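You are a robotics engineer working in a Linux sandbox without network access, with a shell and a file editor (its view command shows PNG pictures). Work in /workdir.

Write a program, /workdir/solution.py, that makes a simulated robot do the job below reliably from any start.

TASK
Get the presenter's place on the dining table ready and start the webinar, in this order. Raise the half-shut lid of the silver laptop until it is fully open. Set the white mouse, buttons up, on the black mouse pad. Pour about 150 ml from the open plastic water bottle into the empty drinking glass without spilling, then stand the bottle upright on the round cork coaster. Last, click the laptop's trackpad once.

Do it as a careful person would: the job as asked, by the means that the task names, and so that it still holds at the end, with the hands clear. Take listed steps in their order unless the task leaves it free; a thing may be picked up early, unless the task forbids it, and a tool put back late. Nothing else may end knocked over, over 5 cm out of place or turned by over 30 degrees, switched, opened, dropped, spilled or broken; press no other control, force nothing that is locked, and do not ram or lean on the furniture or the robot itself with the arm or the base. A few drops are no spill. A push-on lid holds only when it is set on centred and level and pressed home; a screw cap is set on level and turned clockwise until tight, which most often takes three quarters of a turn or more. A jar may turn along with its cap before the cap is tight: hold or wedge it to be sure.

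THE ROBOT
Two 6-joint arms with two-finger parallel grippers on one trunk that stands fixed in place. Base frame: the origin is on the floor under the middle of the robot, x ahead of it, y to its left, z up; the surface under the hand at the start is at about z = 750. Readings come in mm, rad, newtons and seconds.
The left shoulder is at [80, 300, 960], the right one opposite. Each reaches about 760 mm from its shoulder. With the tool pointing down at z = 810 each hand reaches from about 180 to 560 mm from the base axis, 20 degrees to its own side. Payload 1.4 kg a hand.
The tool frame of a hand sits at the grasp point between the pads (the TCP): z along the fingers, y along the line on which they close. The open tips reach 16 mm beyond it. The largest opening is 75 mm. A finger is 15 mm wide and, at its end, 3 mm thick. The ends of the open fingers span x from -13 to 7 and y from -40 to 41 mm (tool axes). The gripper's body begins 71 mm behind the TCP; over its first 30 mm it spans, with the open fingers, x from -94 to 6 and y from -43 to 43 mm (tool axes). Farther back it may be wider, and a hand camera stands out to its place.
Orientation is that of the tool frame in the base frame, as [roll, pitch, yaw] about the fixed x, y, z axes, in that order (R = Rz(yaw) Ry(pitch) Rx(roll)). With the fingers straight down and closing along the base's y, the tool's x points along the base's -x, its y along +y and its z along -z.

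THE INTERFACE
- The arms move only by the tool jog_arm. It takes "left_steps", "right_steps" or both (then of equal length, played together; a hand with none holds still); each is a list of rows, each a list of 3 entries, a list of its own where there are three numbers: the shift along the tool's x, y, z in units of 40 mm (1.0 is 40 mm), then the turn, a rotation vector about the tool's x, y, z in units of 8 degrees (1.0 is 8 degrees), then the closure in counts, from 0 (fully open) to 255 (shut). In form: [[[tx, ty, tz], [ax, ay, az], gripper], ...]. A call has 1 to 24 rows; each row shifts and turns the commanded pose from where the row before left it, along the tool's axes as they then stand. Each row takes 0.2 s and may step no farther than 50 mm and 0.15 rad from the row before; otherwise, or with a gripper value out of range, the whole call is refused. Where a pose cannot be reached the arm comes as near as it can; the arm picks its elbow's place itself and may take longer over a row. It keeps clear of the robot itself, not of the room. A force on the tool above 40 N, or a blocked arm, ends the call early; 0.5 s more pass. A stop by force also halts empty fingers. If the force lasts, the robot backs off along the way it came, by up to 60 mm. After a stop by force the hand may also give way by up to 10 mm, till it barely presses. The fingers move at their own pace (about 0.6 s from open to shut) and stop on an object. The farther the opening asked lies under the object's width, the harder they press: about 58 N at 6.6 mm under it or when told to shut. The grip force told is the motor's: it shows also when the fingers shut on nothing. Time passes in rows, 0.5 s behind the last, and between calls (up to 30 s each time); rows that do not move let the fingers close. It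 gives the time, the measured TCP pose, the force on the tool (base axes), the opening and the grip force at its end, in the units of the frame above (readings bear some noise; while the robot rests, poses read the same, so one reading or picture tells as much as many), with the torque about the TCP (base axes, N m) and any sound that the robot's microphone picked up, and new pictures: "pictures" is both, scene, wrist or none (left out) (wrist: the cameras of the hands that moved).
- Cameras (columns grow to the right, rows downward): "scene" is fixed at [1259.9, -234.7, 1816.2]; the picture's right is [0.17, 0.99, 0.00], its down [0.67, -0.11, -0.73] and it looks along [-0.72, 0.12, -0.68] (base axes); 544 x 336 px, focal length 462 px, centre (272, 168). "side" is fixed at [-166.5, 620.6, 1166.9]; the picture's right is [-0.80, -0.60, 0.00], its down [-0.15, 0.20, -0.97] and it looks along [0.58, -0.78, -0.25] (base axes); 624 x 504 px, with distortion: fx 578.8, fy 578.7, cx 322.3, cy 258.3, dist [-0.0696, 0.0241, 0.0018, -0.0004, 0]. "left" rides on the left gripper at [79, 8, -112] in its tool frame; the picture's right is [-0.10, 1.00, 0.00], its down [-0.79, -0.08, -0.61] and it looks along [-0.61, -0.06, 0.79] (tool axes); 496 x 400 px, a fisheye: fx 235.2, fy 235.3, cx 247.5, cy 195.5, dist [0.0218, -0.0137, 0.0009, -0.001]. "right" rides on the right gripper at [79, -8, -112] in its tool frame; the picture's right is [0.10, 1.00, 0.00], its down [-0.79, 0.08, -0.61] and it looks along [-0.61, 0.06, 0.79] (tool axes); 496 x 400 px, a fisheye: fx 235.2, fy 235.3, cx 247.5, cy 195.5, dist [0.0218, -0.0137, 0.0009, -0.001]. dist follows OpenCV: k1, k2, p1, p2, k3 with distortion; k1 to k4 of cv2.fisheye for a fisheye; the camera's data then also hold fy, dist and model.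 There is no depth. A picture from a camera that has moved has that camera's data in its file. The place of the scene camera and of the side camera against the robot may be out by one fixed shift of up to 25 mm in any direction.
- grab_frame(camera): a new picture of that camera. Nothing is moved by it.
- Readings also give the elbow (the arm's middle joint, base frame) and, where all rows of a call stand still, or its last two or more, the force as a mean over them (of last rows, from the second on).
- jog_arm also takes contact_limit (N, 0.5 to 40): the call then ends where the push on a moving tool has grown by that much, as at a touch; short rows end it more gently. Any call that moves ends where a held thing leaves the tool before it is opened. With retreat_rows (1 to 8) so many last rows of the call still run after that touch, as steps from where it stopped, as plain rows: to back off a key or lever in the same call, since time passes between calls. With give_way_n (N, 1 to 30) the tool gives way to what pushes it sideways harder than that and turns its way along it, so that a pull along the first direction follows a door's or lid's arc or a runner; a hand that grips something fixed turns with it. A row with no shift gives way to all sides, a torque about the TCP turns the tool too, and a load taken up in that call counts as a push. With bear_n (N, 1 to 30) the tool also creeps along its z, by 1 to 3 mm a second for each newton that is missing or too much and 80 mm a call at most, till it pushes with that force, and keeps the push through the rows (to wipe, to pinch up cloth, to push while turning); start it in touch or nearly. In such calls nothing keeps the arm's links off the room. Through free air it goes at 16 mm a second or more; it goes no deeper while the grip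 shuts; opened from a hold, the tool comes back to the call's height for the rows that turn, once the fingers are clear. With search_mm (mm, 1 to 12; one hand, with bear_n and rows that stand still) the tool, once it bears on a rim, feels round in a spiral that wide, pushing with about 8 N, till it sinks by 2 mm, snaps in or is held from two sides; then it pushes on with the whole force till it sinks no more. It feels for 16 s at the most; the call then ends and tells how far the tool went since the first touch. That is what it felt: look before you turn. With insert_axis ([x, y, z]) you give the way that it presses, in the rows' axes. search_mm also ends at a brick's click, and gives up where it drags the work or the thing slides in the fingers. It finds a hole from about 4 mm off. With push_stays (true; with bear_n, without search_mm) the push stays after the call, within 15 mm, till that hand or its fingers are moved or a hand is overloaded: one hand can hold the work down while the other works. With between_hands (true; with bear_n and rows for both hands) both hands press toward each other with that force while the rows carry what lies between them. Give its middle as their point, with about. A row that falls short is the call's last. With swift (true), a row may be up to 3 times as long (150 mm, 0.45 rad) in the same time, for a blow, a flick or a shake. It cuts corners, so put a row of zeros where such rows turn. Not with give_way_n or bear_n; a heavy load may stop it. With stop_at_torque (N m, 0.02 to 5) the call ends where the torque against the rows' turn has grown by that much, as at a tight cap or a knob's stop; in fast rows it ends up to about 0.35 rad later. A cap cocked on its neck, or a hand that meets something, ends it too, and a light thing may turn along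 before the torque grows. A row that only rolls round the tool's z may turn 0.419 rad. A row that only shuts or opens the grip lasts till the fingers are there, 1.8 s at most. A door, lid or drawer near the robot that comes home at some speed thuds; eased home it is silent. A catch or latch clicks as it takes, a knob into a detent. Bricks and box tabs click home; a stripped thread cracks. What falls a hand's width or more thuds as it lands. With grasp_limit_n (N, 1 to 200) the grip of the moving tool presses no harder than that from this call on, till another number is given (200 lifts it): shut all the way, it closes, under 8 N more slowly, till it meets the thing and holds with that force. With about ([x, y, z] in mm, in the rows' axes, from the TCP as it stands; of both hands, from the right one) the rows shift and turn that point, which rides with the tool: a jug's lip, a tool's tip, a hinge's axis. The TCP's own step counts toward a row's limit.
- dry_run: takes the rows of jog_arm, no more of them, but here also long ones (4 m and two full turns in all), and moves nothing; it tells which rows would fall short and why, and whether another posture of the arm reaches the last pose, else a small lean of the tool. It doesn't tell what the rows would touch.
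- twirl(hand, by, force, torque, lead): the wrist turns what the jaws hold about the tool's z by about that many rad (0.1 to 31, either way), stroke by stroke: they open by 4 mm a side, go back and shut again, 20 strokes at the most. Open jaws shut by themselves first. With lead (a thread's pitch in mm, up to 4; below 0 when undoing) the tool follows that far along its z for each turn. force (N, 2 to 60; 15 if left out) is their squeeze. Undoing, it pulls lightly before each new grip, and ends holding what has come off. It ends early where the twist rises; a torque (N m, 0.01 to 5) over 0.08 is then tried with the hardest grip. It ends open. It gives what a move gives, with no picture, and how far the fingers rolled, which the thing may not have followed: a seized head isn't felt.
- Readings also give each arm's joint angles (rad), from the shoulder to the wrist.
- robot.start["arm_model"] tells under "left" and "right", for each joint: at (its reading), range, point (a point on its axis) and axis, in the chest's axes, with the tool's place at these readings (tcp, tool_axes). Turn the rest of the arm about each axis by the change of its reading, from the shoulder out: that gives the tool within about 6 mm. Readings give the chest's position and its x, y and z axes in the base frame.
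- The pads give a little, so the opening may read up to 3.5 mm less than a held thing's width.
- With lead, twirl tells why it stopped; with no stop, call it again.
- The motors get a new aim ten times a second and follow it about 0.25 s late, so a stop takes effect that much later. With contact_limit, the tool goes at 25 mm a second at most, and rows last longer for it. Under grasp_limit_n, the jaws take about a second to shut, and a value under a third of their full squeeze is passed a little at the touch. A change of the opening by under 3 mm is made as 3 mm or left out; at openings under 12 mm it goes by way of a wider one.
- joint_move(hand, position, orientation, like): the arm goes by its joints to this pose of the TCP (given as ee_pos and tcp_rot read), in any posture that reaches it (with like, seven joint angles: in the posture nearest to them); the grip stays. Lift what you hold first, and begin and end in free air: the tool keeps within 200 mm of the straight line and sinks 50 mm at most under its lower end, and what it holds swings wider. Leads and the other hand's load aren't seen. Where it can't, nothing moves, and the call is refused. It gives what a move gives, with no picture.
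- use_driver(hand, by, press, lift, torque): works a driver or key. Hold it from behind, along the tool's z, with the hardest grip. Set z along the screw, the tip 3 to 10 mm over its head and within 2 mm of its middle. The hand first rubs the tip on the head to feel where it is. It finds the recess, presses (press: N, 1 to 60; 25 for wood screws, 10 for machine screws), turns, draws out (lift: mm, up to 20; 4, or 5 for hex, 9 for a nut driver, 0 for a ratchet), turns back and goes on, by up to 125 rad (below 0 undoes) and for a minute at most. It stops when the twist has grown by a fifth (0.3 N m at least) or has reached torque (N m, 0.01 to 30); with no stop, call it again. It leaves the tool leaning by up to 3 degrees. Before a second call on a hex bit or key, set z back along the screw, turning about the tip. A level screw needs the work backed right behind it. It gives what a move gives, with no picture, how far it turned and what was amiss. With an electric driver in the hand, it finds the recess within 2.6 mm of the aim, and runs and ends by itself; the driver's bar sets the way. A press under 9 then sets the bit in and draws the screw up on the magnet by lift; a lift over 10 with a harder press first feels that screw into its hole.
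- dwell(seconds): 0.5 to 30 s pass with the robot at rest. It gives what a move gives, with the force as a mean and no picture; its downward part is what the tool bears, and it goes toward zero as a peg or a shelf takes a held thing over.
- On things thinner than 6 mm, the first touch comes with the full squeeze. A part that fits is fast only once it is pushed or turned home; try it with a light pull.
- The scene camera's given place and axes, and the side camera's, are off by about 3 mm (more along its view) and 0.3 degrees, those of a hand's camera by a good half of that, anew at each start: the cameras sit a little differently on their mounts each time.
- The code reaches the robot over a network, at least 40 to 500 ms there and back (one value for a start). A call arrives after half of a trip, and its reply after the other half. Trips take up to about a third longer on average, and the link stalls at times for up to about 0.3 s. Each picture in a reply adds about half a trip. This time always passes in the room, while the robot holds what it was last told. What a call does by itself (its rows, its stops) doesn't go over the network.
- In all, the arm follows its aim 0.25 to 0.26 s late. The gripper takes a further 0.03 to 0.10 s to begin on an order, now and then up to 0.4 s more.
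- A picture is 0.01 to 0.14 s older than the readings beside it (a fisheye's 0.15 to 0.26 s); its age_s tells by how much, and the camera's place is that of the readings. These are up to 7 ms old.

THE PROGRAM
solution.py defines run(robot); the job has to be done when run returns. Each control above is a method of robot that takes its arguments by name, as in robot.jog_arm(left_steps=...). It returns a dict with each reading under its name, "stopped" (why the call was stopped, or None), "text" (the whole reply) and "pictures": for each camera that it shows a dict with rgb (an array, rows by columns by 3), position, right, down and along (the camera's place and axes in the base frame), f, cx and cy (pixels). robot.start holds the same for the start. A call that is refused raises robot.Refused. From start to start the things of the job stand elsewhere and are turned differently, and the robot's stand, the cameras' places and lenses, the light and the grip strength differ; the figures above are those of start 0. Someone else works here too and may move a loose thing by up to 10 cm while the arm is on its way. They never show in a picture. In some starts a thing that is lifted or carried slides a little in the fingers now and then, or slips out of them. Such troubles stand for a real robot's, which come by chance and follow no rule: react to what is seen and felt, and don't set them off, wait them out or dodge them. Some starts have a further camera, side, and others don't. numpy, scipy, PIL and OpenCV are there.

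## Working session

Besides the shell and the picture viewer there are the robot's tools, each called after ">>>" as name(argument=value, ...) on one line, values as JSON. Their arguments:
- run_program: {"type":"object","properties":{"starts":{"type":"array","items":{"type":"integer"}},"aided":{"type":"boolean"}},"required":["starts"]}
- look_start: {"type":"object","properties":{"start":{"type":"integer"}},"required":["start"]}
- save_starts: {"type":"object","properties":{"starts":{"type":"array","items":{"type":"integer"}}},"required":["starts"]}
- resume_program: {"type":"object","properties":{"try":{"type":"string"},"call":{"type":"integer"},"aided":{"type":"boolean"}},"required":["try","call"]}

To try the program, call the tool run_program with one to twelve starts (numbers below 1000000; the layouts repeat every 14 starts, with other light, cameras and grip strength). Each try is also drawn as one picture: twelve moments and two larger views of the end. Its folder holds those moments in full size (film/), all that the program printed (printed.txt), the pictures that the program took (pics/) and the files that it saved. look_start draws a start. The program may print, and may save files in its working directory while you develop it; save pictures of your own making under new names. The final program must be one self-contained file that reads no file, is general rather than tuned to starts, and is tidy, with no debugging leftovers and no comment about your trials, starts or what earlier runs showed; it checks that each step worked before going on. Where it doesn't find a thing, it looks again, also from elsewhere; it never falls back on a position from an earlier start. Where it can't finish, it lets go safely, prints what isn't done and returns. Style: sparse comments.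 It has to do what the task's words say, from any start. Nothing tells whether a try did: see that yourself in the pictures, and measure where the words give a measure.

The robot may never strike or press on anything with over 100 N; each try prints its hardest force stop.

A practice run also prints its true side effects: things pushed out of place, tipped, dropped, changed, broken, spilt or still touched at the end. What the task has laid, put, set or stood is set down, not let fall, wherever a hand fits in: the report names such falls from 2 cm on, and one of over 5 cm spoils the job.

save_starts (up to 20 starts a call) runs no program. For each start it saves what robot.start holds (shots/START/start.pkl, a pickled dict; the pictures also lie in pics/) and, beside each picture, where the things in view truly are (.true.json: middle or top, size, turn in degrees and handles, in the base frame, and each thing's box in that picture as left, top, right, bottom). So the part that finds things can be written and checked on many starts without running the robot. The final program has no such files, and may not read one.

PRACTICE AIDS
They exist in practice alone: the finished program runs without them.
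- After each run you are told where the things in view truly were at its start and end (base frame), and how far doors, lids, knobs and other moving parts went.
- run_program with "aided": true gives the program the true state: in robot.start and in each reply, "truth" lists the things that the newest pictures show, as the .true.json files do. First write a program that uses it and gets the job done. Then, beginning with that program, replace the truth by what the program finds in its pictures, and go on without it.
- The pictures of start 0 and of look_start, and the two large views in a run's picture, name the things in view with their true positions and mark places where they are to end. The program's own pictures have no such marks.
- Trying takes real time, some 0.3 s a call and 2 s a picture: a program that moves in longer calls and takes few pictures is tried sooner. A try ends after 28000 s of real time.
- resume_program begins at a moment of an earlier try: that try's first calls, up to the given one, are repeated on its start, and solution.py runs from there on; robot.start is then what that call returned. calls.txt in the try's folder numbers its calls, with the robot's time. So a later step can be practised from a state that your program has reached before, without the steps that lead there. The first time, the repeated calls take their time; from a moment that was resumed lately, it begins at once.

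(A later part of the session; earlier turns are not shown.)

```bash
cd /workdir && cat src/see.py
```

```text
EDGE_SCALE = 4096


def edge_map(view, blur):
    """For each pixel: the doubled direction of its edge, and the direction in which it gets brighter."""
    if blur not in view.edges:
        image = cv2.GaussianBlur(np.log(view.rgb.astype(np.float32) + 25), (0, 0), 0.6)
        gx, gy = cv2.Scharr(image, -1, 1, 0) / 32, cv2.Scharr(image, -1, 0, 1) / 32
        xx, yy, xy = (gx * gx).sum(-1), (gy * gy).sum(-1), (gx * gy).sum(-1)
        free = cv2.erode(view.free, np.ones((5, 5), np.uint8), borderValue=0)
        scale = 2 * cv2.GaussianBlur(xx + yy, (0, 0), 2 + blur) + 2 * np.median((xx + yy)[free > 0]) + 1e-9
        doubled = cv2.GaussianBlur(np.dstack([yy - xx, -2 * xy]), (0, 0), blur) / scale[..., None]
        rise = cv2.GaussianBlur(np.dstack([gx.mean(-1), gy.mean(-1)]), (0, 0), blur) * (2.5 * blur + 1)
        rise /= np.sqrt((rise ** 2).sum(-1, keepdims=True) + 0.25)
        view.edges[blur] = np.rint(EDGE_SCALE * np.dstack([doubled, rise]) * free[..., None]).astype(np.int16)
    return view.edges[blur]


def outline_scores(view, outline, blur):
    """How well edges lie along an outline: points, tangents (anticlockwise), and how much brighter the inside is."""
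    points, tangents, brighter = outline
    uv = view.project(points)
    dx, dy = np.moveaxis(unit(view.project(points + tangents) - uv), -1, 0)
    e = np.moveaxis(lookup(edge_map(view, blur), uv), -1, 0) / np.float32(EDGE_SCALE)
    return e[0] * (dx * dx - dy * dy) + e[1] * 2 * dx * dy + brighter * (e[2] * dy - e[3] * dx)


def outline_score(view, outline, blur):
    return outline_scores(view, outline, blur).mean(-1)


def joined(*parts):
    return (np.concatenate([p[0] for p in parts], 1), np.concatenate([p[1] for p in parts], 1),
            np.concatenate([np.full(p[0].shape[1], p[2]) for p in parts]))


def level_unit(angle):
    return np.stack([np.cos(angle), np.sin(angle), 0 * angle], -1)


def ring(eye, foot, z, radius, count, span=(-np.pi, np.pi), brighter=0.0):
    """Part of a level circle over each foot; angle 0 faces the eye."""
    to = eye - foot
    out = level_unit(np.arctan2(to[:, 1:2], to[:, :1]) + span[0] + (np.arange(count) + 0.5) / count * (span[1] - span[0]))
    return foot[:, None] + z * UP + radius * out, np.cross(UP, out), brighter


def flanks(eye, foot, z, profile):
    """Both sides of an upright round body's silhouette."""
    to, radius = eye - foot, np.interp(z, *profile)
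    slope = np.interp(z + 0.5, *profile) - np.interp(z - 0.5, *profile)
    half = np.arccos(np.clip((radius + slope * (to[:, 2:] - z)) / np.hypot(to[:, :1], to[:, 1:2]), -1, 1))
    out = level_unit(np.arctan2(to[:, 1:2], to[:, :1]) + np.hstack([half, -half]))
    z, radius, slope = (np.tile(a, 2)[:, None] for a in (z, radius, slope))
    return foot[:, None] + z * UP + radius * out, UP + slope * out, 0.0


def glass_outline(eye, S):
    foot = S[:, :3]
    return joined(ring(eye, foot, GLASS_TOP, GLASS_R - 0.5, 28), ring(eye, foot, 2, GLASS_FOOT_R - 1, 8, (-1.5, 1.5)),
                  flanks(eye, foot, np.linspace(10, 102, 9), ([0, GLASS_TOP], [GLASS_FOOT_R, GLASS_R])))


def bottle_outline(eye, S):
    foot, front = S[:, :3], (-1.2, 1.2)
    return joined(flanks(eye, foot, np.r_[10:140:16, 152, 164, 176, 204], (BOTTLE_Z, BOTTLE_R)),
                  ring(eye, foot, 66, 32, 8, front, 0.5), ring(eye, foot, 110.5, 32, 8, front, -0.5), ring(eye, foot, 2, 29, 5, front),
                  ring(eye, foot, 198, 15, 6, (-1.8, 1.8)), ring(eye, foot, BOTTLE_TOP, 12.5, 8))


def coaster_outline(eye, S):
    return joined(ring(eye, S[:, :3], COASTER_TOP, COASTER_R, 14, (np.pi / 2, 3 * np.pi / 2), 1),
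                  ring(eye, S[:, :3], 2, COASTER_R, 14, (-np.pi / 2, np.pi / 2), 1))


def pad_outline(eye, S):
    t = np.linspace(0, 2 * np.pi, 49)
    egg = np.stack([PAD_HALF[0] * np.cos(t), PAD_HALF[1] * np.sin(t) * (1 - 0.17 * np.cos(t)), 0 * t + PAD_TOP - 1], -1)
    t = np.linspace(1.7, 2 * np.pi - 1.7, 11)
    rest = np.stack([84 + 36 * np.cos(t), 56 * np.sin(t), 0 * t + PAD_TOP + 2], -1)
    turn = np.swapaxes(rot(2, S[:, 3]), 1, 2)
    return joined(*[(S[:, None, :3] + (c[1:] + c[:-1]) / 2 @ turn, unit(np.diff(c, axis=0)) @ turn, b) for c, b in ((egg, -0.7), (rest, 0))])


def mouse_outline(eye, S):
    """The silhouette of a rounded box."""
    half, turn, power = np.r_[MOUSE_SIZE[:2] / 2, 10.5], rot(2, S[:, 3]), 1.365
    middle = S[:, :3] + 7.5 * UP
    sight = unit((eye - middle)[:, None] @ turn)
    around = level_unit((np.arange(28) + 0.5) * np.pi / 14)
    normal = around * np.abs(around) ** 1.3 / half ** 1.5
    normal = unit(normal - (normal * sight).sum(-1, keepdims=True) * sight)
    reach = np.abs(half * normal)
    rim = half * np.sign(normal) * (reach / np.linalg.norm(reach, power, -1, True)) ** (power - 1)
    back = np.swapaxes(turn, 1, 2)
    return middle[:, None] + rim @ back, np.cross(sight, normal) @ back, 1.0


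def laptop_outline(eye, S):
    hinge = np.c_[S[:, :2], np.full(len(S), TABLE + HINGE_Z)][:, None]
    parts, s = [], np.linspace(0.06, 0.94, 10)[:, None]
    lid, base = (np.swapaxes(rot(2, S[:, 2]) @ rot(0, angle), 1, 2) for angle in (S[:, 3], 0 * S[:, 3]))
    for turn, half, near, far, height, edges in ((lid, LAPTOP_WIDTH / 2, -9, LAPTOP_DEPTH, 8, 4),
                                                 (base, LAPTOP_WIDTH / 2, 0, LAPTOP_DEPTH, -1, 3), (base, 139, 22, 131, 3, 3)):
        corners = np.array([[half, near, height], [half, far, height], [-half, far, height], [-half, near, height]])
        for a, b in zip(corners[:edges], np.roll(corners, -1, 0)):
            parts.append((hinge + (a + s * (b - a)) @ turn, np.tile(unit(b - a), (len(s), 1)) @ turn, 0.0))
    return joined(*parts)


OUTLINE = {"glass": glass_outline, "bottle": bottle_outline, "coaster": coaster_outline,
           "pad": pad_outline, "mouse": mouse_outline, "laptop": laptop_outline}
FREEDOM = {"glass": [1, 1, 0], "bottle": [1, 1, 0], "coaster": [1, 1, 0],
           "pad": [1, 1, 0, 0.015], "mouse": [1, 1, 0, 0.03], "laptop": [1, 1, 0.006, 0.008]}


def support(views, name, states, blur):
    """Each view's score for each state of the thing."""
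    states = np.atleast_2d(states)
    return np.array([np.concatenate([outline_score(view, OUTLINE[name](view.pos, states[k:k + 500]), blur)
                                     for k in range(0, len(states), 500)]) for view in views])


def climb(score, state, spread, blurs=(2, 1.2, 0.7)):
    """Random search that narrows in on the best state; gives it and its score."""
    rng = np.random.default_rng(0)
    for blur in np.repeat(blurs, 3):
        S = state + spread * rng.normal(0, 1, (25 * np.count_nonzero(spread), len(state)))
        top = S[np.argsort(-score(S, blur))[:len(S) // 7]]
        state, spread = top.mean(0), 0.35 * spread + 0.65 * top.std(0)
    return state, score(state[None], blurs[-1])[0]


def refine(views, name, state, reach=5.0):
    return climb(lambda S, blur: support(views, name, S, blur).sum(0), state, reach * np.array(FREEDOM[name]))[0]


def peaks(states, scores, count, apart):
    found, scores = [], scores.copy()
    for _ in range(count):
        found.append(states[scores.argmax()])
        scores[np.linalg.norm(states[:, :2] - found[-1][:2], axis=1) < apart] = -np.inf
    return found


def search(views, name, places):
    """The thing's likeliest states among the places."""
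    S = places
    if name == "pad":
        round_end = np.hstack([sum(outline_score(view, ring(view.pos, part, PAD_TOP, 92, 36, brighter=-0.7), 2) for view in views)
                               for part in np.array_split(places, len(places) // 1000 + 1)])
        turns = np.radians(np.arange(0, 360, 10))
        S = np.vstack([np.c_[p + 35 * level_unit(turns), turns] for p in peaks(places, round_end, 12, 12)])
    elif name == "mouse":
        S = np.vstack([np.c_[places[::3], np.full(len(places[::3]), a)] for a in np.radians(np.arange(0, 180, 30))])
    return [refine(views, name, seed) for seed in peaks(S, support(views, name, S, 2).sum(0), 6, 25)]


def bare_table(views, places, z=0.0):
    """Whether views see the dark table top through each place."""
    votes = seeing = 0
    for view in views:
        coarse = GRID[::6, ::6].reshape(-1, 3)
        below = view.sample(view.grey, coarse)[view.sample(view.free, coarse, True) > 0]
        if len(below) > 100:
            free = view.sample(view.free, places + z * UP, True) > 0
            votes = votes + (free & (view.sample(view.grey, places + z * UP) < 1.9 * np.percentile(below, 25) + 5))
            seeing = seeing + free
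    return votes > 0.3 * seeing


def search_laptop(views, angle):
    """Starts from bright patches of the laptop's size that have table around them."""
    step = 4
    places = GRID[::step, ::step]
    bare = bare_table(views, places, 10).astype(np.float32)
    offsets = np.stack(np.meshgrid(*[np.arange(-32, 33) * step * CELL] * 2, 0, indexing="ij"), -1)[:, :, 0]
    states, scores = [], []
    for yaw in np.radians(np.arange(0, 180, 6)):
        out = (np.abs(offsets @ rot(2, yaw))[..., :2] - [LAPTOP_WIDTH / 2, LAPTOP_DEPTH / 2]).max(-1)
        inside, around = out < -6, (out > 6) & (out < 32)
        scores.append(cv2.filter2D(bare, -1, around / around.sum() - 2 * inside / inside.sum(), borderType=cv2.BORDER_CONSTANT).ravel())
        states.append(np.c_[places.reshape(-1, 3)[:, :2], np.full(bare.size, yaw)])
    found = []
    for x, y, yaw in peaks(np.vstack(states), np.hstack(scores), 3, 60):
        for turn in (yaw, yaw + np.pi):
            hinge = np.array([x, y]) - LAPTOP_DEPTH / 2 * rot(2, turn)[:2, 1]
            found.append(climb(lambda S, blur: support(views, "laptop", S, blur).sum(0), np.r_[hinge, turn, angle],
                               np.array([14, 14, 0.07, 0.2]), (5, 3.5, 2))[0])
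    for view in views:
        view.edges.clear()
    return [refine(views, "laptop", state) for state in found]


def likeliest_lid(views, state):
    states = np.c_[np.tile(state[:3], (60, 1)), np.radians(np.linspace(15, 133, 60))]
    return states[support(views, "laptop", states, 2).sum(0).argmax()]


def held_bottle(pose, S):
    """The bottle's foot and axes for rows of its pitch, height, depth, sideways shift and roll in the hand."""
    axes = pose[1] @ rot(2, S[:, 4]) @ np.swapaxes(tool_axes(0, S[:, 0]), 1, 2)
    return pose[0] + np.c_[0 * S[:, 3], S[:, 3], -S[:, 2]] @ pose[1].T - S[:, 1:2] * axes[..., 2], axes


def fit_grip(views, pose, gap, grip):
    """The bottle's grip, foot and axis, by its outline and the green borders of its label."""
    usual, spread = np.r_[grip, 0, 0], np.array([0.06, 6, 5, 1.5, 0.02])
    greens = [np.clip(np.log(cv2.GaussianBlur(view.rgb, (0, 0), 1.5) + np.float32(15)) @ np.float32([-1, 2, -1]), 0, 0.7) for view in views]

    def score(S, blur):
        foot, axes = held_bottle(pose, S)
        back, total = np.swapaxes(axes, 1, 2), -0.015 * np.log1p(((S - usual) / [0.12, 16, 8, 1.5, 0.02]) ** 2).sum(1)
        total -= 0.02 * np.maximum(np.abs(2 * np.interp(S[:, 1], BOTTLE_Z, BOTTLE_R) - gap) - 12, 0)
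        for view, green in zip(views, greens):
            eye = np.einsum("ni,nij->nj", view.pos - foot, axes)
            points, tangents, brighter = bottle_outline(eye, 0 * eye)
            total += outline_score(view, (foot[:, None] + points @ back, tangents @ back, brighter), blur)
            for z, weight in ((60.5, -0.5), (64.5, 0.5), (111.5, 0.5), (115, -0.5)):
                total += weight * view.sample(green, foot[:, None] + ring(eye, 0 * eye, z, 32, 10, (-1.1, 1.1))[0] @ back).mean(1)
        return total

    rng = np.random.default_rng(0)
    held, landed = usual + spread * rng.normal(0, 1, (2, 4000, 5)) * [[[2.5, 3, 2, 1, 1]], [[4, 0, 2.5, 1, 5]]]
    foot, axes = held_bottle(pose, landed)
    up = axes[:, 2, 2].clip(0.3, 1)
    landed[:, 1] = np.minimum(landed[:, 1] + (foot[:, 2] - TABLE - 27 * np.sqrt(1 - up ** 2)) / up, BOTTLE_TOP)
    seeds = [usual] + [seed for S in (held, landed) for seed in S[np.argsort(-np.hstack([score(part, 2) for part in np.split(S, 8)]))[:5]]]
    state, _ = max((climb(score, seed, 0.6 * spread) for seed in seeds), key=lambda found: found[1])
    foot, axes = held_bottle(pose, state[None])
    return tuple(state[:3]), foot[0], axes[0, :, 2]


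def surface_scores(view, empty, glass):
    """For each of LEVELS: how much a water surface shows there that the picture of the empty glass lacks."""
    out = ring(view.pos, glass[None], 0, 1, 48)[0] - glass
    points = glass + LEVELS[:, None, None] * UP + inner_radius(LEVELS)[:, None, None] * out
    tangents = np.cross(UP, out)
    now, before = (outline_scores(v, (points, tangents, 0), 1.2) for v in (view, empty))
    gain = now - np.maximum(before, 0)
    near, far = gain[:, 15:33].mean(1), np.roll(gain, 24, 1)[:, 15:33].mean(1)
    return near + far + np.minimum(near, far)


class Gauge:
    """Follows the rising water in the glass through the pictures of a camera at rest.

    Splashes can look like a surface, so none counts above the height that the water can have reached."""

    def __init__(self, view, glass, level):
        self.before, self.glass, self.level = view, glass, level
        self.evidence, self.ceiling = -np.abs(LEVELS - level), level + 20
        self.wet, self.outline = False, 0.0

    def update(self, view):
        last, self.outline = self.outline, support([view], "glass", self.glass, 1.2).item()
        if self.outline < 0.6 * last:
            raise Again("the glass is no longer in its place")
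        scores = surface_scores(view, self.before, self.glass)
        rise = LEVELS[:, None] - LEVELS
        cost = np.where(rise < 0, -0.3 * rise, 0.01 * rise + 0.001 * rise ** 2)
        self.evidence = (self.evidence - cost).max(1) + np.maximum(scores - 0.3, 0) * (LEVELS < self.ceiling)
        k = self.evidence.argmax()
        self.level, self.wet = LEVELS[k], self.wet or scores[k] > 0.5 or scores.max() > 0.8
        self.ceiling += 12 * self.wet
        return self.level
```

```bash
cd /workdir && cat src/job.py
```

```text
GRIPS = [(np.radians(18), 105, 14), (np.radians(8), 105, 5), (np.radians(24), 112, 10)]
POUR_LEVEL = np.interp(150, millilitres(LEVELS), LEVELS)
NOTHING = np.zeros((0, 4))


class Job:
    """The steps of the work. Each ends with a look at its result, and is done anew while that is wanting."""

    def __init__(self, robot):
        self.rig = Rig(robot)
        self.world = World(self.rig)
        self.watch = Watch(self.world)
        self.at = self.world.at
        self.hand = self.thing = self.grip = self.width = None
        self.level, self.lift, self.clicks = GLASS_FLOOR, 0, 0

    def to_do(self):
        at = self.at
        steps = [("open the laptop", self.open_lid, "laptop" in at and at["laptop"][3] > LID_OPEN - 0.03),
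                 ("set the mouse on its pad", self.move_mouse, self.lies_on("mouse", "pad", 25)),
                 ("pour the water", self.pour, self.level > POUR_LEVEL - 6),
                 ("stand the bottle on the coaster", self.stand_bottle, self.lies_on("bottle", "coaster", 15)),
                 ("click the trackpad", self.click, self.clicks > 0)]
        return [(words, step) for words, step, done in steps if not done]

    def lies_on(self, name, base, within):
        if not {name, base} <= set(self.at) - self.watch.lost:
            return False
        return np.linalg.norm(self.at[name][:2] - self.seat(base)[:2]) < within

    def seat(self, base):
        place = self.at[base]
        return place + COASTER_TOP * UP if base == "coaster" else place[:3] + rot(2, place[3]) @ [-20, 0, PAD_TOP]

    def work(self):
        self.watch.survey()
        tries = collections.Counter()
        while self.to_do():
            words, step = self.to_do()[0]
            tries[words] += 1
            if tries[words] > 15:
                raise Trouble(f"too many attempts to {words}")
            try:
                self.take_stock()
                if (words, step) == self.to_do()[0]:
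                    step()
            except Again as reason:
                print(f"Trying anew to {words}: {reason}")

    def take_stock(self):
        self.notice_loss()
        for hand in self.free_hands():
            self.rig.fingers(hand, 75)
            self.watch.park(hand)
        for name in sorted(self.watch.lost):
            self.watch.seek(name)

    def finish(self):
        self.notice_loss()
        if self.thing:
            self.put_aside()
        for hand in SIDE:
            self.rig.fingers(hand, 75)
            self.watch.park(hand)

    def free_hands(self):
        return [hand for hand in SIDE if not self.thing or hand != self.hand]

    def choose(self, rank, *args):
        """The free hand whose plan rates best, and that plan."""
        plans = [(score, hand, *plan) for hand in self.free_hands() for score, *plan in rank(self.world, hand, *args) if score > 0]
        if not plans:
            raise Trouble("neither hand has room for the next move")
        return max(plans, key=lambda plan: plan[0])[1:]

    def keep_near(self, *places):
        self.world.depth = max(place[0] for place in places) + 100

    def move(self, hand, p, R, speed=60.0, **options):
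        self.watch.glide(hand, straight(hand, self.rig.pose(hand), (p, R))[0], speed, **options)

    def back_off(self, hand, p, R):
        self.rig.glide(hand, straight(hand, self.rig.pose(hand), (p, R))[0], 70)

    def reach(self, hand, name, plan, opening, pause):
        """Moves in along the planned poses, with a fresh look at the thing from the first one and at the pause."""
        P, R = plan()
        entry = P[0], R[0]
        self.rig.fingers(hand, opening)
        self.watch.travel(hand, ik(hand, *entry)[0])
        try:
            for k in (0, pause):
                if k:
                    self.move(hand, P[k], R[k], keep_trim=True)
                self.watch.check(name)
                P, R = plan()
                if np.linalg.norm(logm(R[0].T @ entry[1])) > 0.25:
                    raise Again(f"the {name} has turned")
                self.rig.settle(hand, P[k], R[k])
            self.move(hand, P[-1], R[-1], 40, keep_trim=True)
            if self.rig.settle(hand, P[-1], R[-1], tries=3) > 8:
                raise Again(f"the hand did not get to the {name}")
        except Again:
            self.back_off(hand, *entry)
            raise
        return entry

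    def take(self, hand, name, grip, entry, force, width, kg):
        rig, opening = self.rig, self.rig.gap(hand)
        if abs(rig.fingers(hand, 0, grasp_limit_n=force) - width) > 6:
            rig.fingers(hand, opening)
            self.back_off(hand, *entry)
            raise Again(f"the fingers missed the {name}")
        self.hand, self.thing, self.grip, self.width = hand, name, grip, rig.gap(hand)
        self.world.held[hand] = bottle_balls(grip) if name == "bottle" else mouse_balls(grip)
        rig.load[hand] = kg
        del self.at[name]
        self.hoist()

    def room(self):
        """How high the held thing hangs over the table."""
        (p, R), held = self.rig.pose(self.hand), self.world.held[self.hand]
        return (p[2] + held[:, :3] @ R[2] - held[:, 3]).min() - TABLE

    def hoist(self):
        """Lifts the held thing just clear of the table; the soft arm takes up its weight by degrees."""
        for _ in range(4):
            if self.room() > 14:
                break
            p, R = self.rig.pose(self.hand)
            self.rig.glide(self.hand, straight(self.hand, (p, R), (p + (23 - self.room()) * UP, R))[0], 18, rest=2)
            self.feel()
            if self.thing == "bottle":
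                self.weigh_bottle()

    def holds(self):
        return abs(self.rig.gap(self.hand) - self.width) < 3

    def feel(self):
        if not self.holds():
            raise Again(f"the {self.thing} has slipped")

    def let_go(self, place):
        self.at[self.thing], self.thing = place, None
        self.world.held[self.hand], self.rig.load[self.hand] = NOTHING, 0.0

    def notice_loss(self):
        """Where the fingers have lost their thing, takes them away from it and has it looked for."""
        hand = self.hand
        if self.thing == "mouse" and not self.holds():
            p, R = self.rig.pose(hand)
            self.watch.lost.add("mouse")
            self.let_go(np.r_[p[:2], TABLE, np.arctan2(R[0, 1], -R[1, 1])])
            self.rig.fingers(hand, 70)
            self.back_off(hand, p + 90 * UP, R)
        elif self.thing == "bottle":
            self.sight_grip()
            if not self.holds() or (self.room() < 10 and not self.sits_well()):
                self.right_bottle()
                p, R = self.rig.pose(hand)
                self.watch.lost.add("bottle")
                self.let_go(np.r_[p[:2], TABLE])
                self.rig.fingers(hand, 75)
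                self.back_off(hand, p - 85 * R[:, 2], R)

    def right_bottle(self):
        """A bottle that has slid down to the table may lean in the fingers; this turns it upright about its foot."""
        rig, hand = self.rig, self.hand
        rig.load[hand] = 0.0
        rig.relax(hand)
        rig.anchor(hand)
        for _ in range(6):
            foot, axis = self.sight_grip()
            if rig.gap(hand) < 12 or (axis[2] > 0.997 and self.room() < 9):
                break
            (p, R), lean = rig.pose(hand), np.cross(axis, UP)
            turn = expm(lean * 0.2 / max(np.linalg.norm(lean), 0.2))
            foot_to = foot - min(foot[2] - TABLE, 15) * UP
            rig.glide(hand, straight(hand, (p, R), (foot_to + turn @ (p - foot), turn @ R))[0], 30, keep_trim=True)

    def carry(self, p, R):
        """Goes bit by bit and looks in between, so as not to drag along what has slid down."""
        self.hoist()
        hand, height, bottle = self.hand, self.grip[1], self.thing == "bottle"
        path = self.world.low_route(hand, self.rig.pose(hand), (p, R), 0.05 if bottle else 0.3)
        if path is None:
            raise Again(f"no clear way for the {self.thing}")
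        way = np.r_[0, np.cumsum(np.linalg.norm(np.diff(fk(hand, path)[0], axis=0), axis=1) + 0.01)]
        marks = np.unique(np.searchsorted(way, np.linspace(0, way[-1], int(way[-1] / (35 if bottle else 100)) + 2)))
        for first, last in zip(marks[:-1], marks[1:]):
            self.watch.glide(hand, path[first:last + 1], 100, turn=0.45, ease=True)
            self.feel()
            views = self.watch.check()
            if bottle:
                self.sight_grip(views)
                if self.grip[1] > height + 10:
                    raise Again("the bottle has slid in the fingers")

    def set_down(self, place, P, R, opening):
        """Lowers the held thing to the last of the poses till its weight is off the hand, and leaves by the first."""
        rig, hand = self.rig, self.hand
        if rig.settle(hand, P[-1] + 16 * UP, R[-1]) > 10:
            raise Again(f"the {self.thing} is not over its place")
        self.feel()
        self.move(hand, P[-1] - 2 * UP, R[-1], 20, keep_trim=True)
        rig.settle(hand, P[-1] - 2 * UP, R[-1], 3, 2)
        self.let_go(place)
        rig.glide(hand, straight(hand, rig.pose(hand), (P[-1] - 3 * UP, R[-1]))[0], 10)
        rig.fingers(hand, opening)
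        self.back_off(hand, P[0], R[0])

    def put_aside(self):
        """Sets the held thing down on the nearest bare place."""
        places, (p, _) = self.watch.places, self.rig.pose(self.hand)
        room = np.min([distance(places + 15 * UP) for name, distance in self.world.things().items() if name != "table"], 0)
        for place in sorted(places[(room > 70) & (self.world.overhang()(places) < -25)], key=lambda place: np.linalg.norm(place - p))[:200:25]:
            self.notice_loss()
            with contextlib.suppress(Again, Trouble):
                if self.thing == "bottle":
                    self.put_bottle(place)
                elif self.thing == "mouse":
                    self.put_mouse(place)

    def open_lid(self):
        rig, world = self.rig, self.world
        self.watch.check("laptop")
        self.keep_near(*world.laptop.front_corners())
        hand, fork = self.choose(rank_forks)
        self.reach(hand, "laptop", lambda: fork_poses(world.laptop, fork, world.laptop.angle, np.linspace(110, 0, 6)), FORK_GAP, 2)

        def swing(by):
            start = fork_angle(world.laptop, rig.pose(hand)[0])
            P, R = fork_poses(world.laptop, fork, start + np.linspace(0, by, 2 + int(abs(by) / 0.1))[1:])
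            stopped = rig.glide(hand, [rig.joints(hand), *ik(hand, P, R)[0]], 70, 0.3, keep_trim=by > 0)
            return stopped or rig.settle(hand, P[-1], R[-1], 4, 1) > 25

        try:
            for play in (FORK_PLAY, 0, 0):
                if swing(LID_OPEN + 0.05 - world.laptop.angle + play):
                    raise Again("the lid is stuck")
                self.watch.check("laptop")
                if world.laptop.angle > LID_OPEN:
                    break
        finally:
            swing(-FORK_PLAY)
            p, R = rig.pose(hand)
            self.back_off(hand, p - 110 * R[:, 2], R)
        self.watch.check("laptop")

    def move_mouse(self):
        world, at = self.world, self.at
        if self.thing != "mouse":
            self.watch.check("mouse", "pad")
            self.keep_near(at["mouse"], at["pad"], world.laptop.hinge)
            hand, hold = self.choose(rank_mouse_holds, self.seat("pad"))
            entry = self.reach(hand, "mouse", lambda: from_above(mouse_pose(at["mouse"], hold)), 70, 2)
            self.take(hand, "mouse", hold, entry, 20, 56, 0.09)
        self.put_mouse(self.seat("pad"), "pad")
        self.watch.check("mouse")

    def put_mouse(self, spot, *base):
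        hand = self.hand
        score, place = rank_mouse_puts(self.world, hand, spot, self.grip, self.rig.joints(hand)[5])[0]
        if score < 0:
            raise Trouble("the mouse cannot be set down there")
        P, R = from_above(mouse_pose(place, self.grip))
        self.carry(P[-1] + 18 * UP, R[-1])
        self.watch.check(*base)
        self.set_down(place, P, R, 70)

    def plan_bottle(self, pouring):
        """The hand and the grip that suit all that is still to be done with the bottle."""
        world, found = self.world, []
        for hand, grip in itertools.product(self.free_hands(), GRIPS):
            pick = rank_stands(world, hand, grip, self.at["bottle"], ("bottle",))[0]
            score = min(pick[0], rank_stands(world, hand, grip, self.seat("coaster"), ("bottle",))[0][0])
            if pouring and score > 0:
                score = min(score, rank_pours(world, hand, grip)[0][0])
            found.append((score - 3 * GRIPS.index(grip), hand, grip, *pick[1:]))
        if max(found)[0] < -6:
            raise Trouble("neither hand has room to handle the bottle")
        return max(found)[1:]

    def pick_bottle(self, hand, grip, heading, lift):
        entry = self.reach(hand, "bottle", lambda: approach_poses(bottle_pose(grip, self.at["bottle"], heading), lift), 75, 2)
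        self.take(hand, "bottle", grip, entry, 35, 62, 0.3)
        self.sight_grip()
        if not self.sits_well():
            raise Again("the bottle has slid in the fingers")

    def weigh_bottle(self):
        self.rig.load[self.hand] = np.clip(self.rig.weigh(self.hand), 0.15, 0.6)

    def sight_grip(self, views=None):
        """Sees how the bottle sits in the fingers; gives its foot and axis."""
        rig = self.rig
        views = views or [rig.look(name) for name in rig.slack]
        self.grip, foot, axis = fit_grip(views, rig.pose(self.hand), rig.gap(self.hand), self.grip)
        self.world.held[self.hand] = bottle_balls(self.grip)
        return foot, axis

    def sits_well(self):
        pitch, height, depth = self.grip
        return -0.1 < pitch < 0.7 and height < 124 and depth > -4

    def pour_poses(self, toward, spin, degrees):
        lift = headroom(self.hand, self.grip, spin) + self.lift
        return pour_poses(self.grip, self.at["glass"], toward, spin, np.radians(degrees), lift)

    def plan_pour(self):
        """How to pour, and from where the other hand's camera sees the glass all the while."""
        world, observer, plans = self.world, other_hand(self.hand), []
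        points = self.at["glass"] + [[x, y, z] for x in (-22, 22) for y in (-22, 22) for z in (5, 60, 115)]
        for score, toward, spin in rank_pours(world, self.hand, self.grip):
            if score > -6 and all(np.cos(toward - plan[1]) < 0.9 or abs(spin - plan[2]) > 1 for plan in plans) and len(plans) < 10:
                Q = ik(self.hand, *self.pour_poses(toward, spin, np.arange(0, 111, 10)))[0]
                places = world.vantages(observer, points, 215, 0.4, seen=("glass", "other"),
                                        extra=[world.other_arm(observer, Q)], blocking=[world.other_arm(observer, Q[4:])])
                plans.append((score - (1.5 * places[0][0] if places else 1000), toward, spin, places))
        if not any(plan[3] for plan in plans):
            raise Trouble("there is no room to pour with the glass in view")
        return max(plans, key=lambda plan: plan[0])[1:]

    def pour(self):
        rig, watch, at = self.rig, self.watch, self.at
        if self.thing and not self.sits_well():
            self.put_aside()
            raise Again("the bottle needs a better grip")
        watch.check("glass", *({"bottle"} & set(at)))
        if not self.thing:
            self.keep_near(at["glass"], at["bottle"], at["coaster"])
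            self.pick_bottle(*self.plan_bottle(True))
        hand, observer = self.hand, other_hand(self.hand)
        self.keep_near(at["glass"], at["coaster"], rig.pose(hand)[0])
        toward, spin, places = self.plan_pour()

        def lean(degrees, turn, **options):
            axis = rig.pose(hand)[1] @ bottle_grip(*self.grip)[1]
            start = np.degrees(np.arctan2(np.hypot(*axis[:2]), axis[2]))
            P, R = self.pour_poses(toward, spin, np.linspace(start, degrees, 2 + int(abs(degrees - start) / 6))[1:])
            return rig.glide(hand, [rig.joints(hand), *ik(hand, P, R)[0]], 100, turn, **options)

        self.carry(*(part[0] for part in self.pour_poses(toward, spin, 0)))
        if not watch.visit(observer, places):
            raise Again("no way to a view of the glass")
        watch.check()
        try:
            lean(45, 0.35, ease=True)
            self.sight_grip(watch.check("glass"))
            if self.holds() and self.sits_well():
                self.trickle(lean, observer)
        finally:
            if self.holds():
                self.sight_grip()
                lean(0, 0.35, ease=True)
                self.weigh_bottle()

    def trickle(self, lean, observer):
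        """Tips the bottle bit by bit, the slower the nearer the water comes to its mark."""
        rig, tilt, rate = self.rig, 45.0, 0.0
        gauge = Gauge(rig.snap(observer), self.at["glass"], self.level)
        then, lag = rig.read["time_s"], rig.lag(self.hand)
        try:
            while self.level + rate < POUR_LEVEL:
                tilt += np.clip(0.045 * (POUR_LEVEL - self.level - 3 * rate), 0.1, 1.5) if gauge.wet else 2
                if tilt > 110:
                    raise Trouble("the bottle is empty")
                if lean(tilt, 0.15, keep_trim=True) or np.abs(rig.lag(self.hand) - lag).max() > 0.12:
                    self.lift = 12
                    raise Again("the pouring hand has met something")
                self.feel()
                rise = gauge.update(rig.snap(observer)) - self.level
                rate, then = max(rise, 0) / (rig.read["time_s"] - then), rig.read["time_s"]
                self.level = gauge.level
        finally:
            lean(50, 0.45)
        self.level = gauge.update(rig.snap(observer))

    def stand_bottle(self):
        if not self.thing:
            self.watch.check("bottle", "coaster")
            self.pick_bottle(*self.plan_bottle(False))
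        self.watch.check("coaster")
        self.put_bottle(self.seat("coaster"))
        self.watch.check("bottle")

    def put_bottle(self, foot):
        score, heading, lift = rank_stands(self.world, self.hand, self.grip, foot, ())[0]
        if score < -6:
            raise Trouble("the bottle cannot be stood there")
        self.carry(*bottle_pose(self.grip, foot + 22 * UP, heading))
        self.set_down(foot, *approach_poses(bottle_pose(self.grip, foot, heading), lift), 75)

    def click(self):
        self.watch.check("laptop")
        if len(self.to_do()) > 1:
            raise Again("an earlier step no longer holds")
        self.keep_near(*self.world.laptop.front_corners())
        hand, spot, axes = self.choose(rank_presses)
        entry = self.reach(hand, "laptop", lambda: press_poses(hand, spot, axes, [90, 60, 35]), 0, 1)
        self.press(hand, spot, axes)
        self.back_off(hand, *entry)

    def press(self, hand, spot, axes):
        """One brisk stroke down and one up: a fingertip that lingers at the surface taps it more than once."""
        rig = self.rig
        trim = rig.trim(hand, rig.joints(hand))
        down, up = ([fk(hand, rig.command(hand, q) + trim) for q in ik(hand, *press_poses(hand, spot, axes, heights))[0]]
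                    for heights in ([28, 21, 15, 10, 5, 0, -19, -48, -70], [-45, -12, 21, 40]))
        stopped = rig.jog(hand, down)
        self.clicks += (rig.read.get("heard") or "").count("click")
        rig.jog(hand, up[2:] if stopped else up)


def run(robot):
    job = Job(robot)
    for part in (job.work, job.finish):
        try:
            part()
        except Exception as reason:
            print("Stopped:", reason)
    if job.clicks > 1:
        print(f"The trackpad clicked {job.clicks} times.")
    left = [words for words, _ in job.to_do()]
    print("Not done: " + "; ".join(left) if left else f"All done, with about {millilitres(job.level):.0f} ml in the glass.")
```

```bash
cd /workdir && cat dev/pt2.py; cat src/shapes.py; ls cache/pk | wc -l; ls cache/pk | head -80 | tr '\n' ' '; cat dev/vg.py; cat dev/vf.py
```

```text
exec(open('/workdir/dev/lib.py').read())
D=pickle.load(open('cache/pt.pkl','rb'))
def old(S,level=GLASS_FLOOR):
    ev=-np.abs(LEVELS-level);ceil=level+20;wet=False;out=[];rise=LEVELS[:,None]-LEVELS;cost=np.where(rise<0,-0.3*rise,0.01*rise+0.001*rise**2)
    for s in S:
        ev=(ev-cost).max(1)+np.maximum(s-0.3,0)*(LEVELS<ceil);k=ev.argmax();wet=wet or s[k]>0.5 or s.max()>0.8;ceil+=12*wet;out.append((LEVELS[k],wet,s[k]))
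    return np.array(out,float)
if __name__=='__main__':
  for (run,n),d in D.items():
    L=old(d['S']);w=int(L[:,1].argmax());tu=np.array(d['turn'][1:]);ml=millilitres(L[:,0]);t=np.array(d['t'][1:])
    at=lambda v:np.interp(v,np.maximum.accumulate(ml[w:-1])+np.arange(len(ml[w:-1]))*1e-3,tu[w:-1]) if len(ml[w:-1]) else 0
    print(run[:3],run[9:],n,'N',len(L),'wet',w,'turn %.1f'%tu[w],'ml0 %.0f'%ml[w],'| 30:%.1f 60:%.1f 100:%.1f 140:%.1f end %.1f'%tuple(np.r_[at([30,60,100,140]),tu[-2]]-tu[w]),'ml %.0f'%ml[-1],'dt %.1f'%np.median(np.diff(t)),'score %.1f min %.1f'%(np.median(L[w:,2]),L[w:,2].min()),d['tilt'][w+1])
BOTTLE_Z = np.array([0, 6, 110, 125, 143, 188, 213.0])
BOTTLE_R = np.array([26, 31.5, 32, 31, 29, 12.5, 12.5])
BOTTLE_TOP, LIP_R = 213.0, 11.0
GLASS_TOP, GLASS_R, GLASS_FOOT_R, GLASS_FLOOR = 110.0, 35.0, 30.5, 9.0
COASTER_R, COASTER_TOP = 50.0, 6.0
PAD_HALF, PAD_TOP = np.array([128.0, 90.0]), 4.0
MOUSE_SIZE = np.array([102.0, 58.0, 27.0])
LAPTOP_WIDTH, LAPTOP_DEPTH, LAPTOP_TOP, HINGE_Z = 352.0, 238.0, 16.0, 13.0
LID_OPEN, TRACKPAD_AT = np.radians(105), 186.0
FORK_GAP, FORK_PLAY, MOUSE_GRIP_Z = 44.0, 0.1, 17.0
CAMERA_AT = np.array([79.0, 0.0, -112.0])
LEVELS = np.arange(GLASS_FLOOR, GLASS_TOP - 8, 0.5)


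def inner_radius(z):
    return np.interp(z, [0, GLASS_TOP], [GLASS_FOOT_R, GLASS_R]) - 1.8


def millilitres(level):
    return np.pi * inner_radius((level + GLASS_FLOOR) / 2) ** 2 * (level - GLASS_FLOOR) / 1000


class Laptop:
    """Placed by the middle of its hinge; along runs with the hinge, front points to the user."""

    def __init__(self, x, y, yaw, angle):
        self.state = np.array([x, y, yaw, angle])
        self.hinge, self.angle = np.array([x, y, TABLE + HINGE_Z]), angle
        self.along, self.front = rot(2, yaw).T[:2]

    def lid_axes(self, angle=None):
        """Columns: with the hinge, up the lid, out of its back."""
        return rot(2, self.state[2]) @ rot(0, self.angle if angle is None else angle)

    def front_corners(self):
        return [self.hinge + end * LAPTOP_WIDTH / 2 * self.along + LAPTOP_DEPTH * self.front for end in (-1, 1)]

    def base(self):
        half = np.array([LAPTOP_WIDTH, LAPTOP_DEPTH + 4, LAPTOP_TOP]) / 2
        return box(self.hinge + (half[1] - 4) * self.front + (half[2] - HINGE_Z) * UP, self.lid_axes(0), half)

    def lid(self):
        axes = self.lid_axes()
        return box(self.hinge + axes @ [0, LAPTOP_DEPTH / 2 - 5, 6], axes, [LAPTOP_WIDTH / 2, LAPTOP_DEPTH / 2 + 5, 4])


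def cylinder(centre, radius, top, bottom=0.0):
    def distance(p):
        a = np.hypot(p[..., 0] - centre[0], p[..., 1] - centre[1]) - radius
        b = np.maximum(p[..., 2] - top, bottom - p[..., 2])
        return np.hypot(np.maximum(a, 0), np.maximum(b, 0)) + np.minimum(np.maximum(a, b), 0)
    return distance


def box(centre, axes, half):
    def distance(p):
        d = np.abs((p - centre) @ axes) - half
        return np.linalg.norm(np.maximum(d, 0), axis=-1) + np.minimum(d.max(-1), 0)
    return distance


def balls(centres, radii):
    def distance(p):
        chunks = np.array_split(p.reshape(-1, 3), p.size * len(centres) // 300000 + 1)
        return np.concatenate([(spatial.distance.cdist(chunk, centres) - radii).min(1) for chunk in chunks]).reshape(p.shape[:-1])
    return distance


def hand_balls(hand, gap):
    """Spheres (x, y, z, radius) that cover a gripper and its camera, in tool axes."""
    finger = [(3, 2, 12, 4), (-2, 3, -2, 8), (-4, 5, -20, 11), (-22, 4, -24, 9), (-6, 10, -40, 13), (-32, 7, -42, 12),
              (-7, 14, -58, 13), (-33, 12, -60, 14), (-60, 10, -62, 13), (-84, 8, -66, 13)]
    parts = [(x, s * (gap / 2 + y), z, r) for x, y, z, r in finger for s in (-1, 1)]
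    parts += [(x, y, -80, 17) for x in (-9, -44, -79) for y in (-32, 0, 32)]
    parts += [(-44, 0, z, 33) for z in (-112, -142, -172)]
    parts += [(x, -8 * SIDE[hand], -125, 9) for x in (0, 22, 44)] + [(82, -8 * SIDE[hand], -119, 24)]
    return np.array(parts, float)


def bottle_grip(pitch, height, depth):
    """The bottle's foot and axis in tool axes, for fingers that dip by pitch, hold it at height and reach depth past its axis."""
    axis = tool_axes(0, pitch).T @ UP
    return np.array([0, 0, -depth]) - height * axis, axis


def bottle_balls(grip):
    foot, axis = bottle_grip(*grip)
    side = unit(np.cross(axis, [0, 1, 0]))
    ring = [foot + 10 * axis + 22 * (np.cos(a) * side + np.sin(a) * np.cross(axis, side)) for a in np.arange(8) * np.pi / 4]
    stack = [(32, 32), (58, 33), (84, 33), (110, 33), (136, 32), (160, 26), (180, 18), (194, 17), (204, 14)]
    return np.array([np.r_[p, 10] for p in ring] + [np.r_[foot + h * axis, r] for h, r in stack])
71
026_start101_0.pkl 026_start102_0.pkl 026_start103_0.pkl 026_start105_0.pkl 026_start106_0.pkl 026_start107_0.pkl 026_start108_0.pkl 026_start109_0.pkl 027_start100_0.pkl 027_start104_0.pkl 027_start106_0.pkl 028_start110_0.pkl 028_start111_0.pkl 028_start112_0.pkl 028_start113_0.pkl 028_start114_0.pkl 028_start115_0.pkl 028_start116_0.pkl 028_start117_0.pkl 028_start118_0.pkl 028_start119_0.pkl 028_start120_0.pkl 028_start121_0.pkl 038_start122_0.pkl 038_start123_0.pkl 038_start124_0.pkl 038_start125_0.pkl 038_start126_0.pkl 038_start127_0.pkl 038_start128_0.pkl 038_start129_0.pkl 038_start130_0.pkl 038_start131_0.pkl 038_start132_0.pkl 038_start133_0.pkl 039_start112_0.pkl 039_start119_0.pkl 039_start125_0.pkl 039_start135_0.pkl 039_start136_0.pkl 039_start137_0.pkl 039_start138_0.pkl 039_start139_0.pkl 039_start140_0.pkl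 039_start141_0.pkl 039_start142_0.pkl 040_start134_0.pkl 040_start135_0.pkl 040_start136_0.pkl 040_start140_0.pkl 040_start143_0.pkl 040_start144_0.pkl 040_start145_0.pkl 040_start146_0.pkl 041_start0_0.pkl 041_start10_0.pkl 041_start13_0.pkl 041_start2_0.pkl 041_start8_0.pkl 042_start12_0.pkl 042_start16_0.pkl 042_start1_0.pkl 042_start3_0.pkl 042_start6_0.pkl 043_start149_0.pkl 043_start151_0.pkl 043_start152_0.pkl 043_start154_0.pkl 043_start155_0.pkl 044_start162_0.pkl 044_start165_0.pkl exec(open('/workdir/dev/vf.py').read().split("if __name__")[0])
ims=[]
for run in sys.argv[1:]:
    for A,best in series('runs/'+run):
        g=Gauge(A[0],best,GLASS_FLOOR);T=[]
        for v in A[1:]:
            try: g.update(v);e=''
            except Again: e='X'
            s=surface_scores(v,A[0],best);T.append((v,g.level,g.wet,s.max(),LEVELS[s.argmax()],g.outline,e))
        print(run,len(A),' '.join(f'{v.call}:{l:.0f}{"w"*int(w)}({m:.1f}@{z:.0f},o{o:.2f}{e})' for v,l,w,m,z,o,e in T))
        for k in np.unique(np.linspace(0,len(T)-1,min(len(T),24)).astype(int)): ims.append(label(tile(T[k][0],best,[(T[k][1],(0,0,255),11)],0.8),T[k][0].call))
        while len(ims)%12: ims.append(0*ims[0])
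cv2.imwrite('view/b.png',np.vstack([np.hstack(ims[k:k+12]) for k in range(0,len(ims),12)]))
# from saved pictures alone: the glass at the end of the pour (red ring 150 ml, yellow ticks 120 and 180 ml) and the screen before and after the click
exec(open('/workdir/dev/replay.py').read())
def view(f):
    d=json.load(open(f[:-3]+'json'));d['rgb']=cv2.imread(f)[:,:,::-1].copy();n=f.split('_')[-1][:-4];v=View(d,n if n in SIDE else None);v.call=int(os.path.basename(f).split('_')[0]);return v
lev=lambda ml:np.interp(ml,millilitres(LEVELS),LEVELS)
def series(run):
    F=sorted(glob.glob(run+'/pics/*.png'));T=truth(int(run.split('start')[1])%14);out=[]
    for g in [list(g) for k,g in itertools.groupby(F,lambda f:f.split('_')[-1])]:
        if len(g)<10 or int(os.path.basename(g[0]).split('_')[0])<40: continue
        A=[view(f) for f in g];A=[v for v in A if np.linalg.norm(v.pos-A[len(A)//2].pos)<3];V=[A[1],A[2],A[-1]];c=true_state(T,'glass');found=[]
        for dz in range(-28,29,7):
            S=c+np.stack(np.meshgrid(np.arange(-120,121,3),np.arange(-120,121,3),dz),-1).reshape(-1,3);S=S[np.linalg.norm(S-V[0].pos,axis=1)>130]
            found+=[climb(lambda S,b:support(V,'glass',S,b).sum(0),s,np.array([3.,3,3])) for s in peaks(S,support(V[::2],'glass',S,1.2).sum(0),3,12)]
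        best=max(found,key=lambda x:x[1])[0];P0,R0=V[0].pos,V[0].R
        def put(x,W):
            E=expm(x[3:]*[1,1,0])
            for v in W: v.pos,v.R=best+x[:3]+E@(P0-best),E@R0
        def sc(X,b):
            o=[]
            for x in X: put(x,V);o.append(support(V,'glass',best,b).sum())
            return np.array(o)
        put(climb(sc,np.zeros(6),np.array([2,2,2,.03,.03,0]),(1.2,0.7))[0],A);out.append((A,best))
    return out
def tile(v,best,marks,px=0.6):
    im=upright(v,best+[0,0,60],(96,140),px);cc=best+[0,0,60];d=unit(cc-v.pos);r=unit(np.cross(d,UP));u=np.cross(r,d)
    for z,col,n in marks:
        P=circ(best,inner_radius(z),best[2]+z,n) if n else best+z*UP-inner_radius(z)*unit(d*[1,1,0])[None]
        P=P-v.pos;P=P*(np.linalg.norm(cc-v.pos)/(P@d))[:,None]
        for x,y in zip((P@r+48)/px,(70-P@u)/px): cv2.circle(im,(int(x),int(y)),1,col,-1)
    return im
if __name__=='__main__':
  rows=[]
  for run in sorted(p for a in sys.argv[1:] for p in glob.glob('runs/'+a) if os.path.exists(p+'/film.png')):
    F=sorted(glob.glob(run+'/pics/*.png'));T=truth(int(run.split('start')[1])%14);G=series(run)
    tiles=[tile(v,G[-1][1],((lev(150),(0,0,255),17),(lev(120),(0,255,255),0),(lev(180),(0,255,255),0))) for v in G[-1][0][-2:]] if G else [np.zeros((234,160,3),np.uint8)]*2
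    v=view(run+'/pics/000_scene.png');v.rgb=cv2.resize(cv2.imread(sorted(glob.glob(run+'/film/*.png'))[-1]),(v.w,v.h))[:,:,::-1]
    L=laptop_from(T['laptop lid']);a,b=np.meshgrid(np.linspace(-1,1,160)*185,np.linspace(250,0,117));ax=L.lid_axes(np.radians(107));P=L.hinge-a[...,None]*ax[:,0]+b[...,None]*ax[:,1]
    last=view([f for f in F if 'scene' in f][-1])
    tiles.append(np.vstack([cv2.remap(bgr(w),w.project(P).astype(np.float32),None,cv2.INTER_CUBIC) for w in(last,v)]))
    rows.append(label(np.hstack(tiles),run.split('start')[1]))
  while len(rows)%3: rows.append(0*rows[0])
  cv2.imwrite('view/a.png',np.vstack([np.hstack(rows[k:k+3]) for k in range(0,len(rows),3)]))
```

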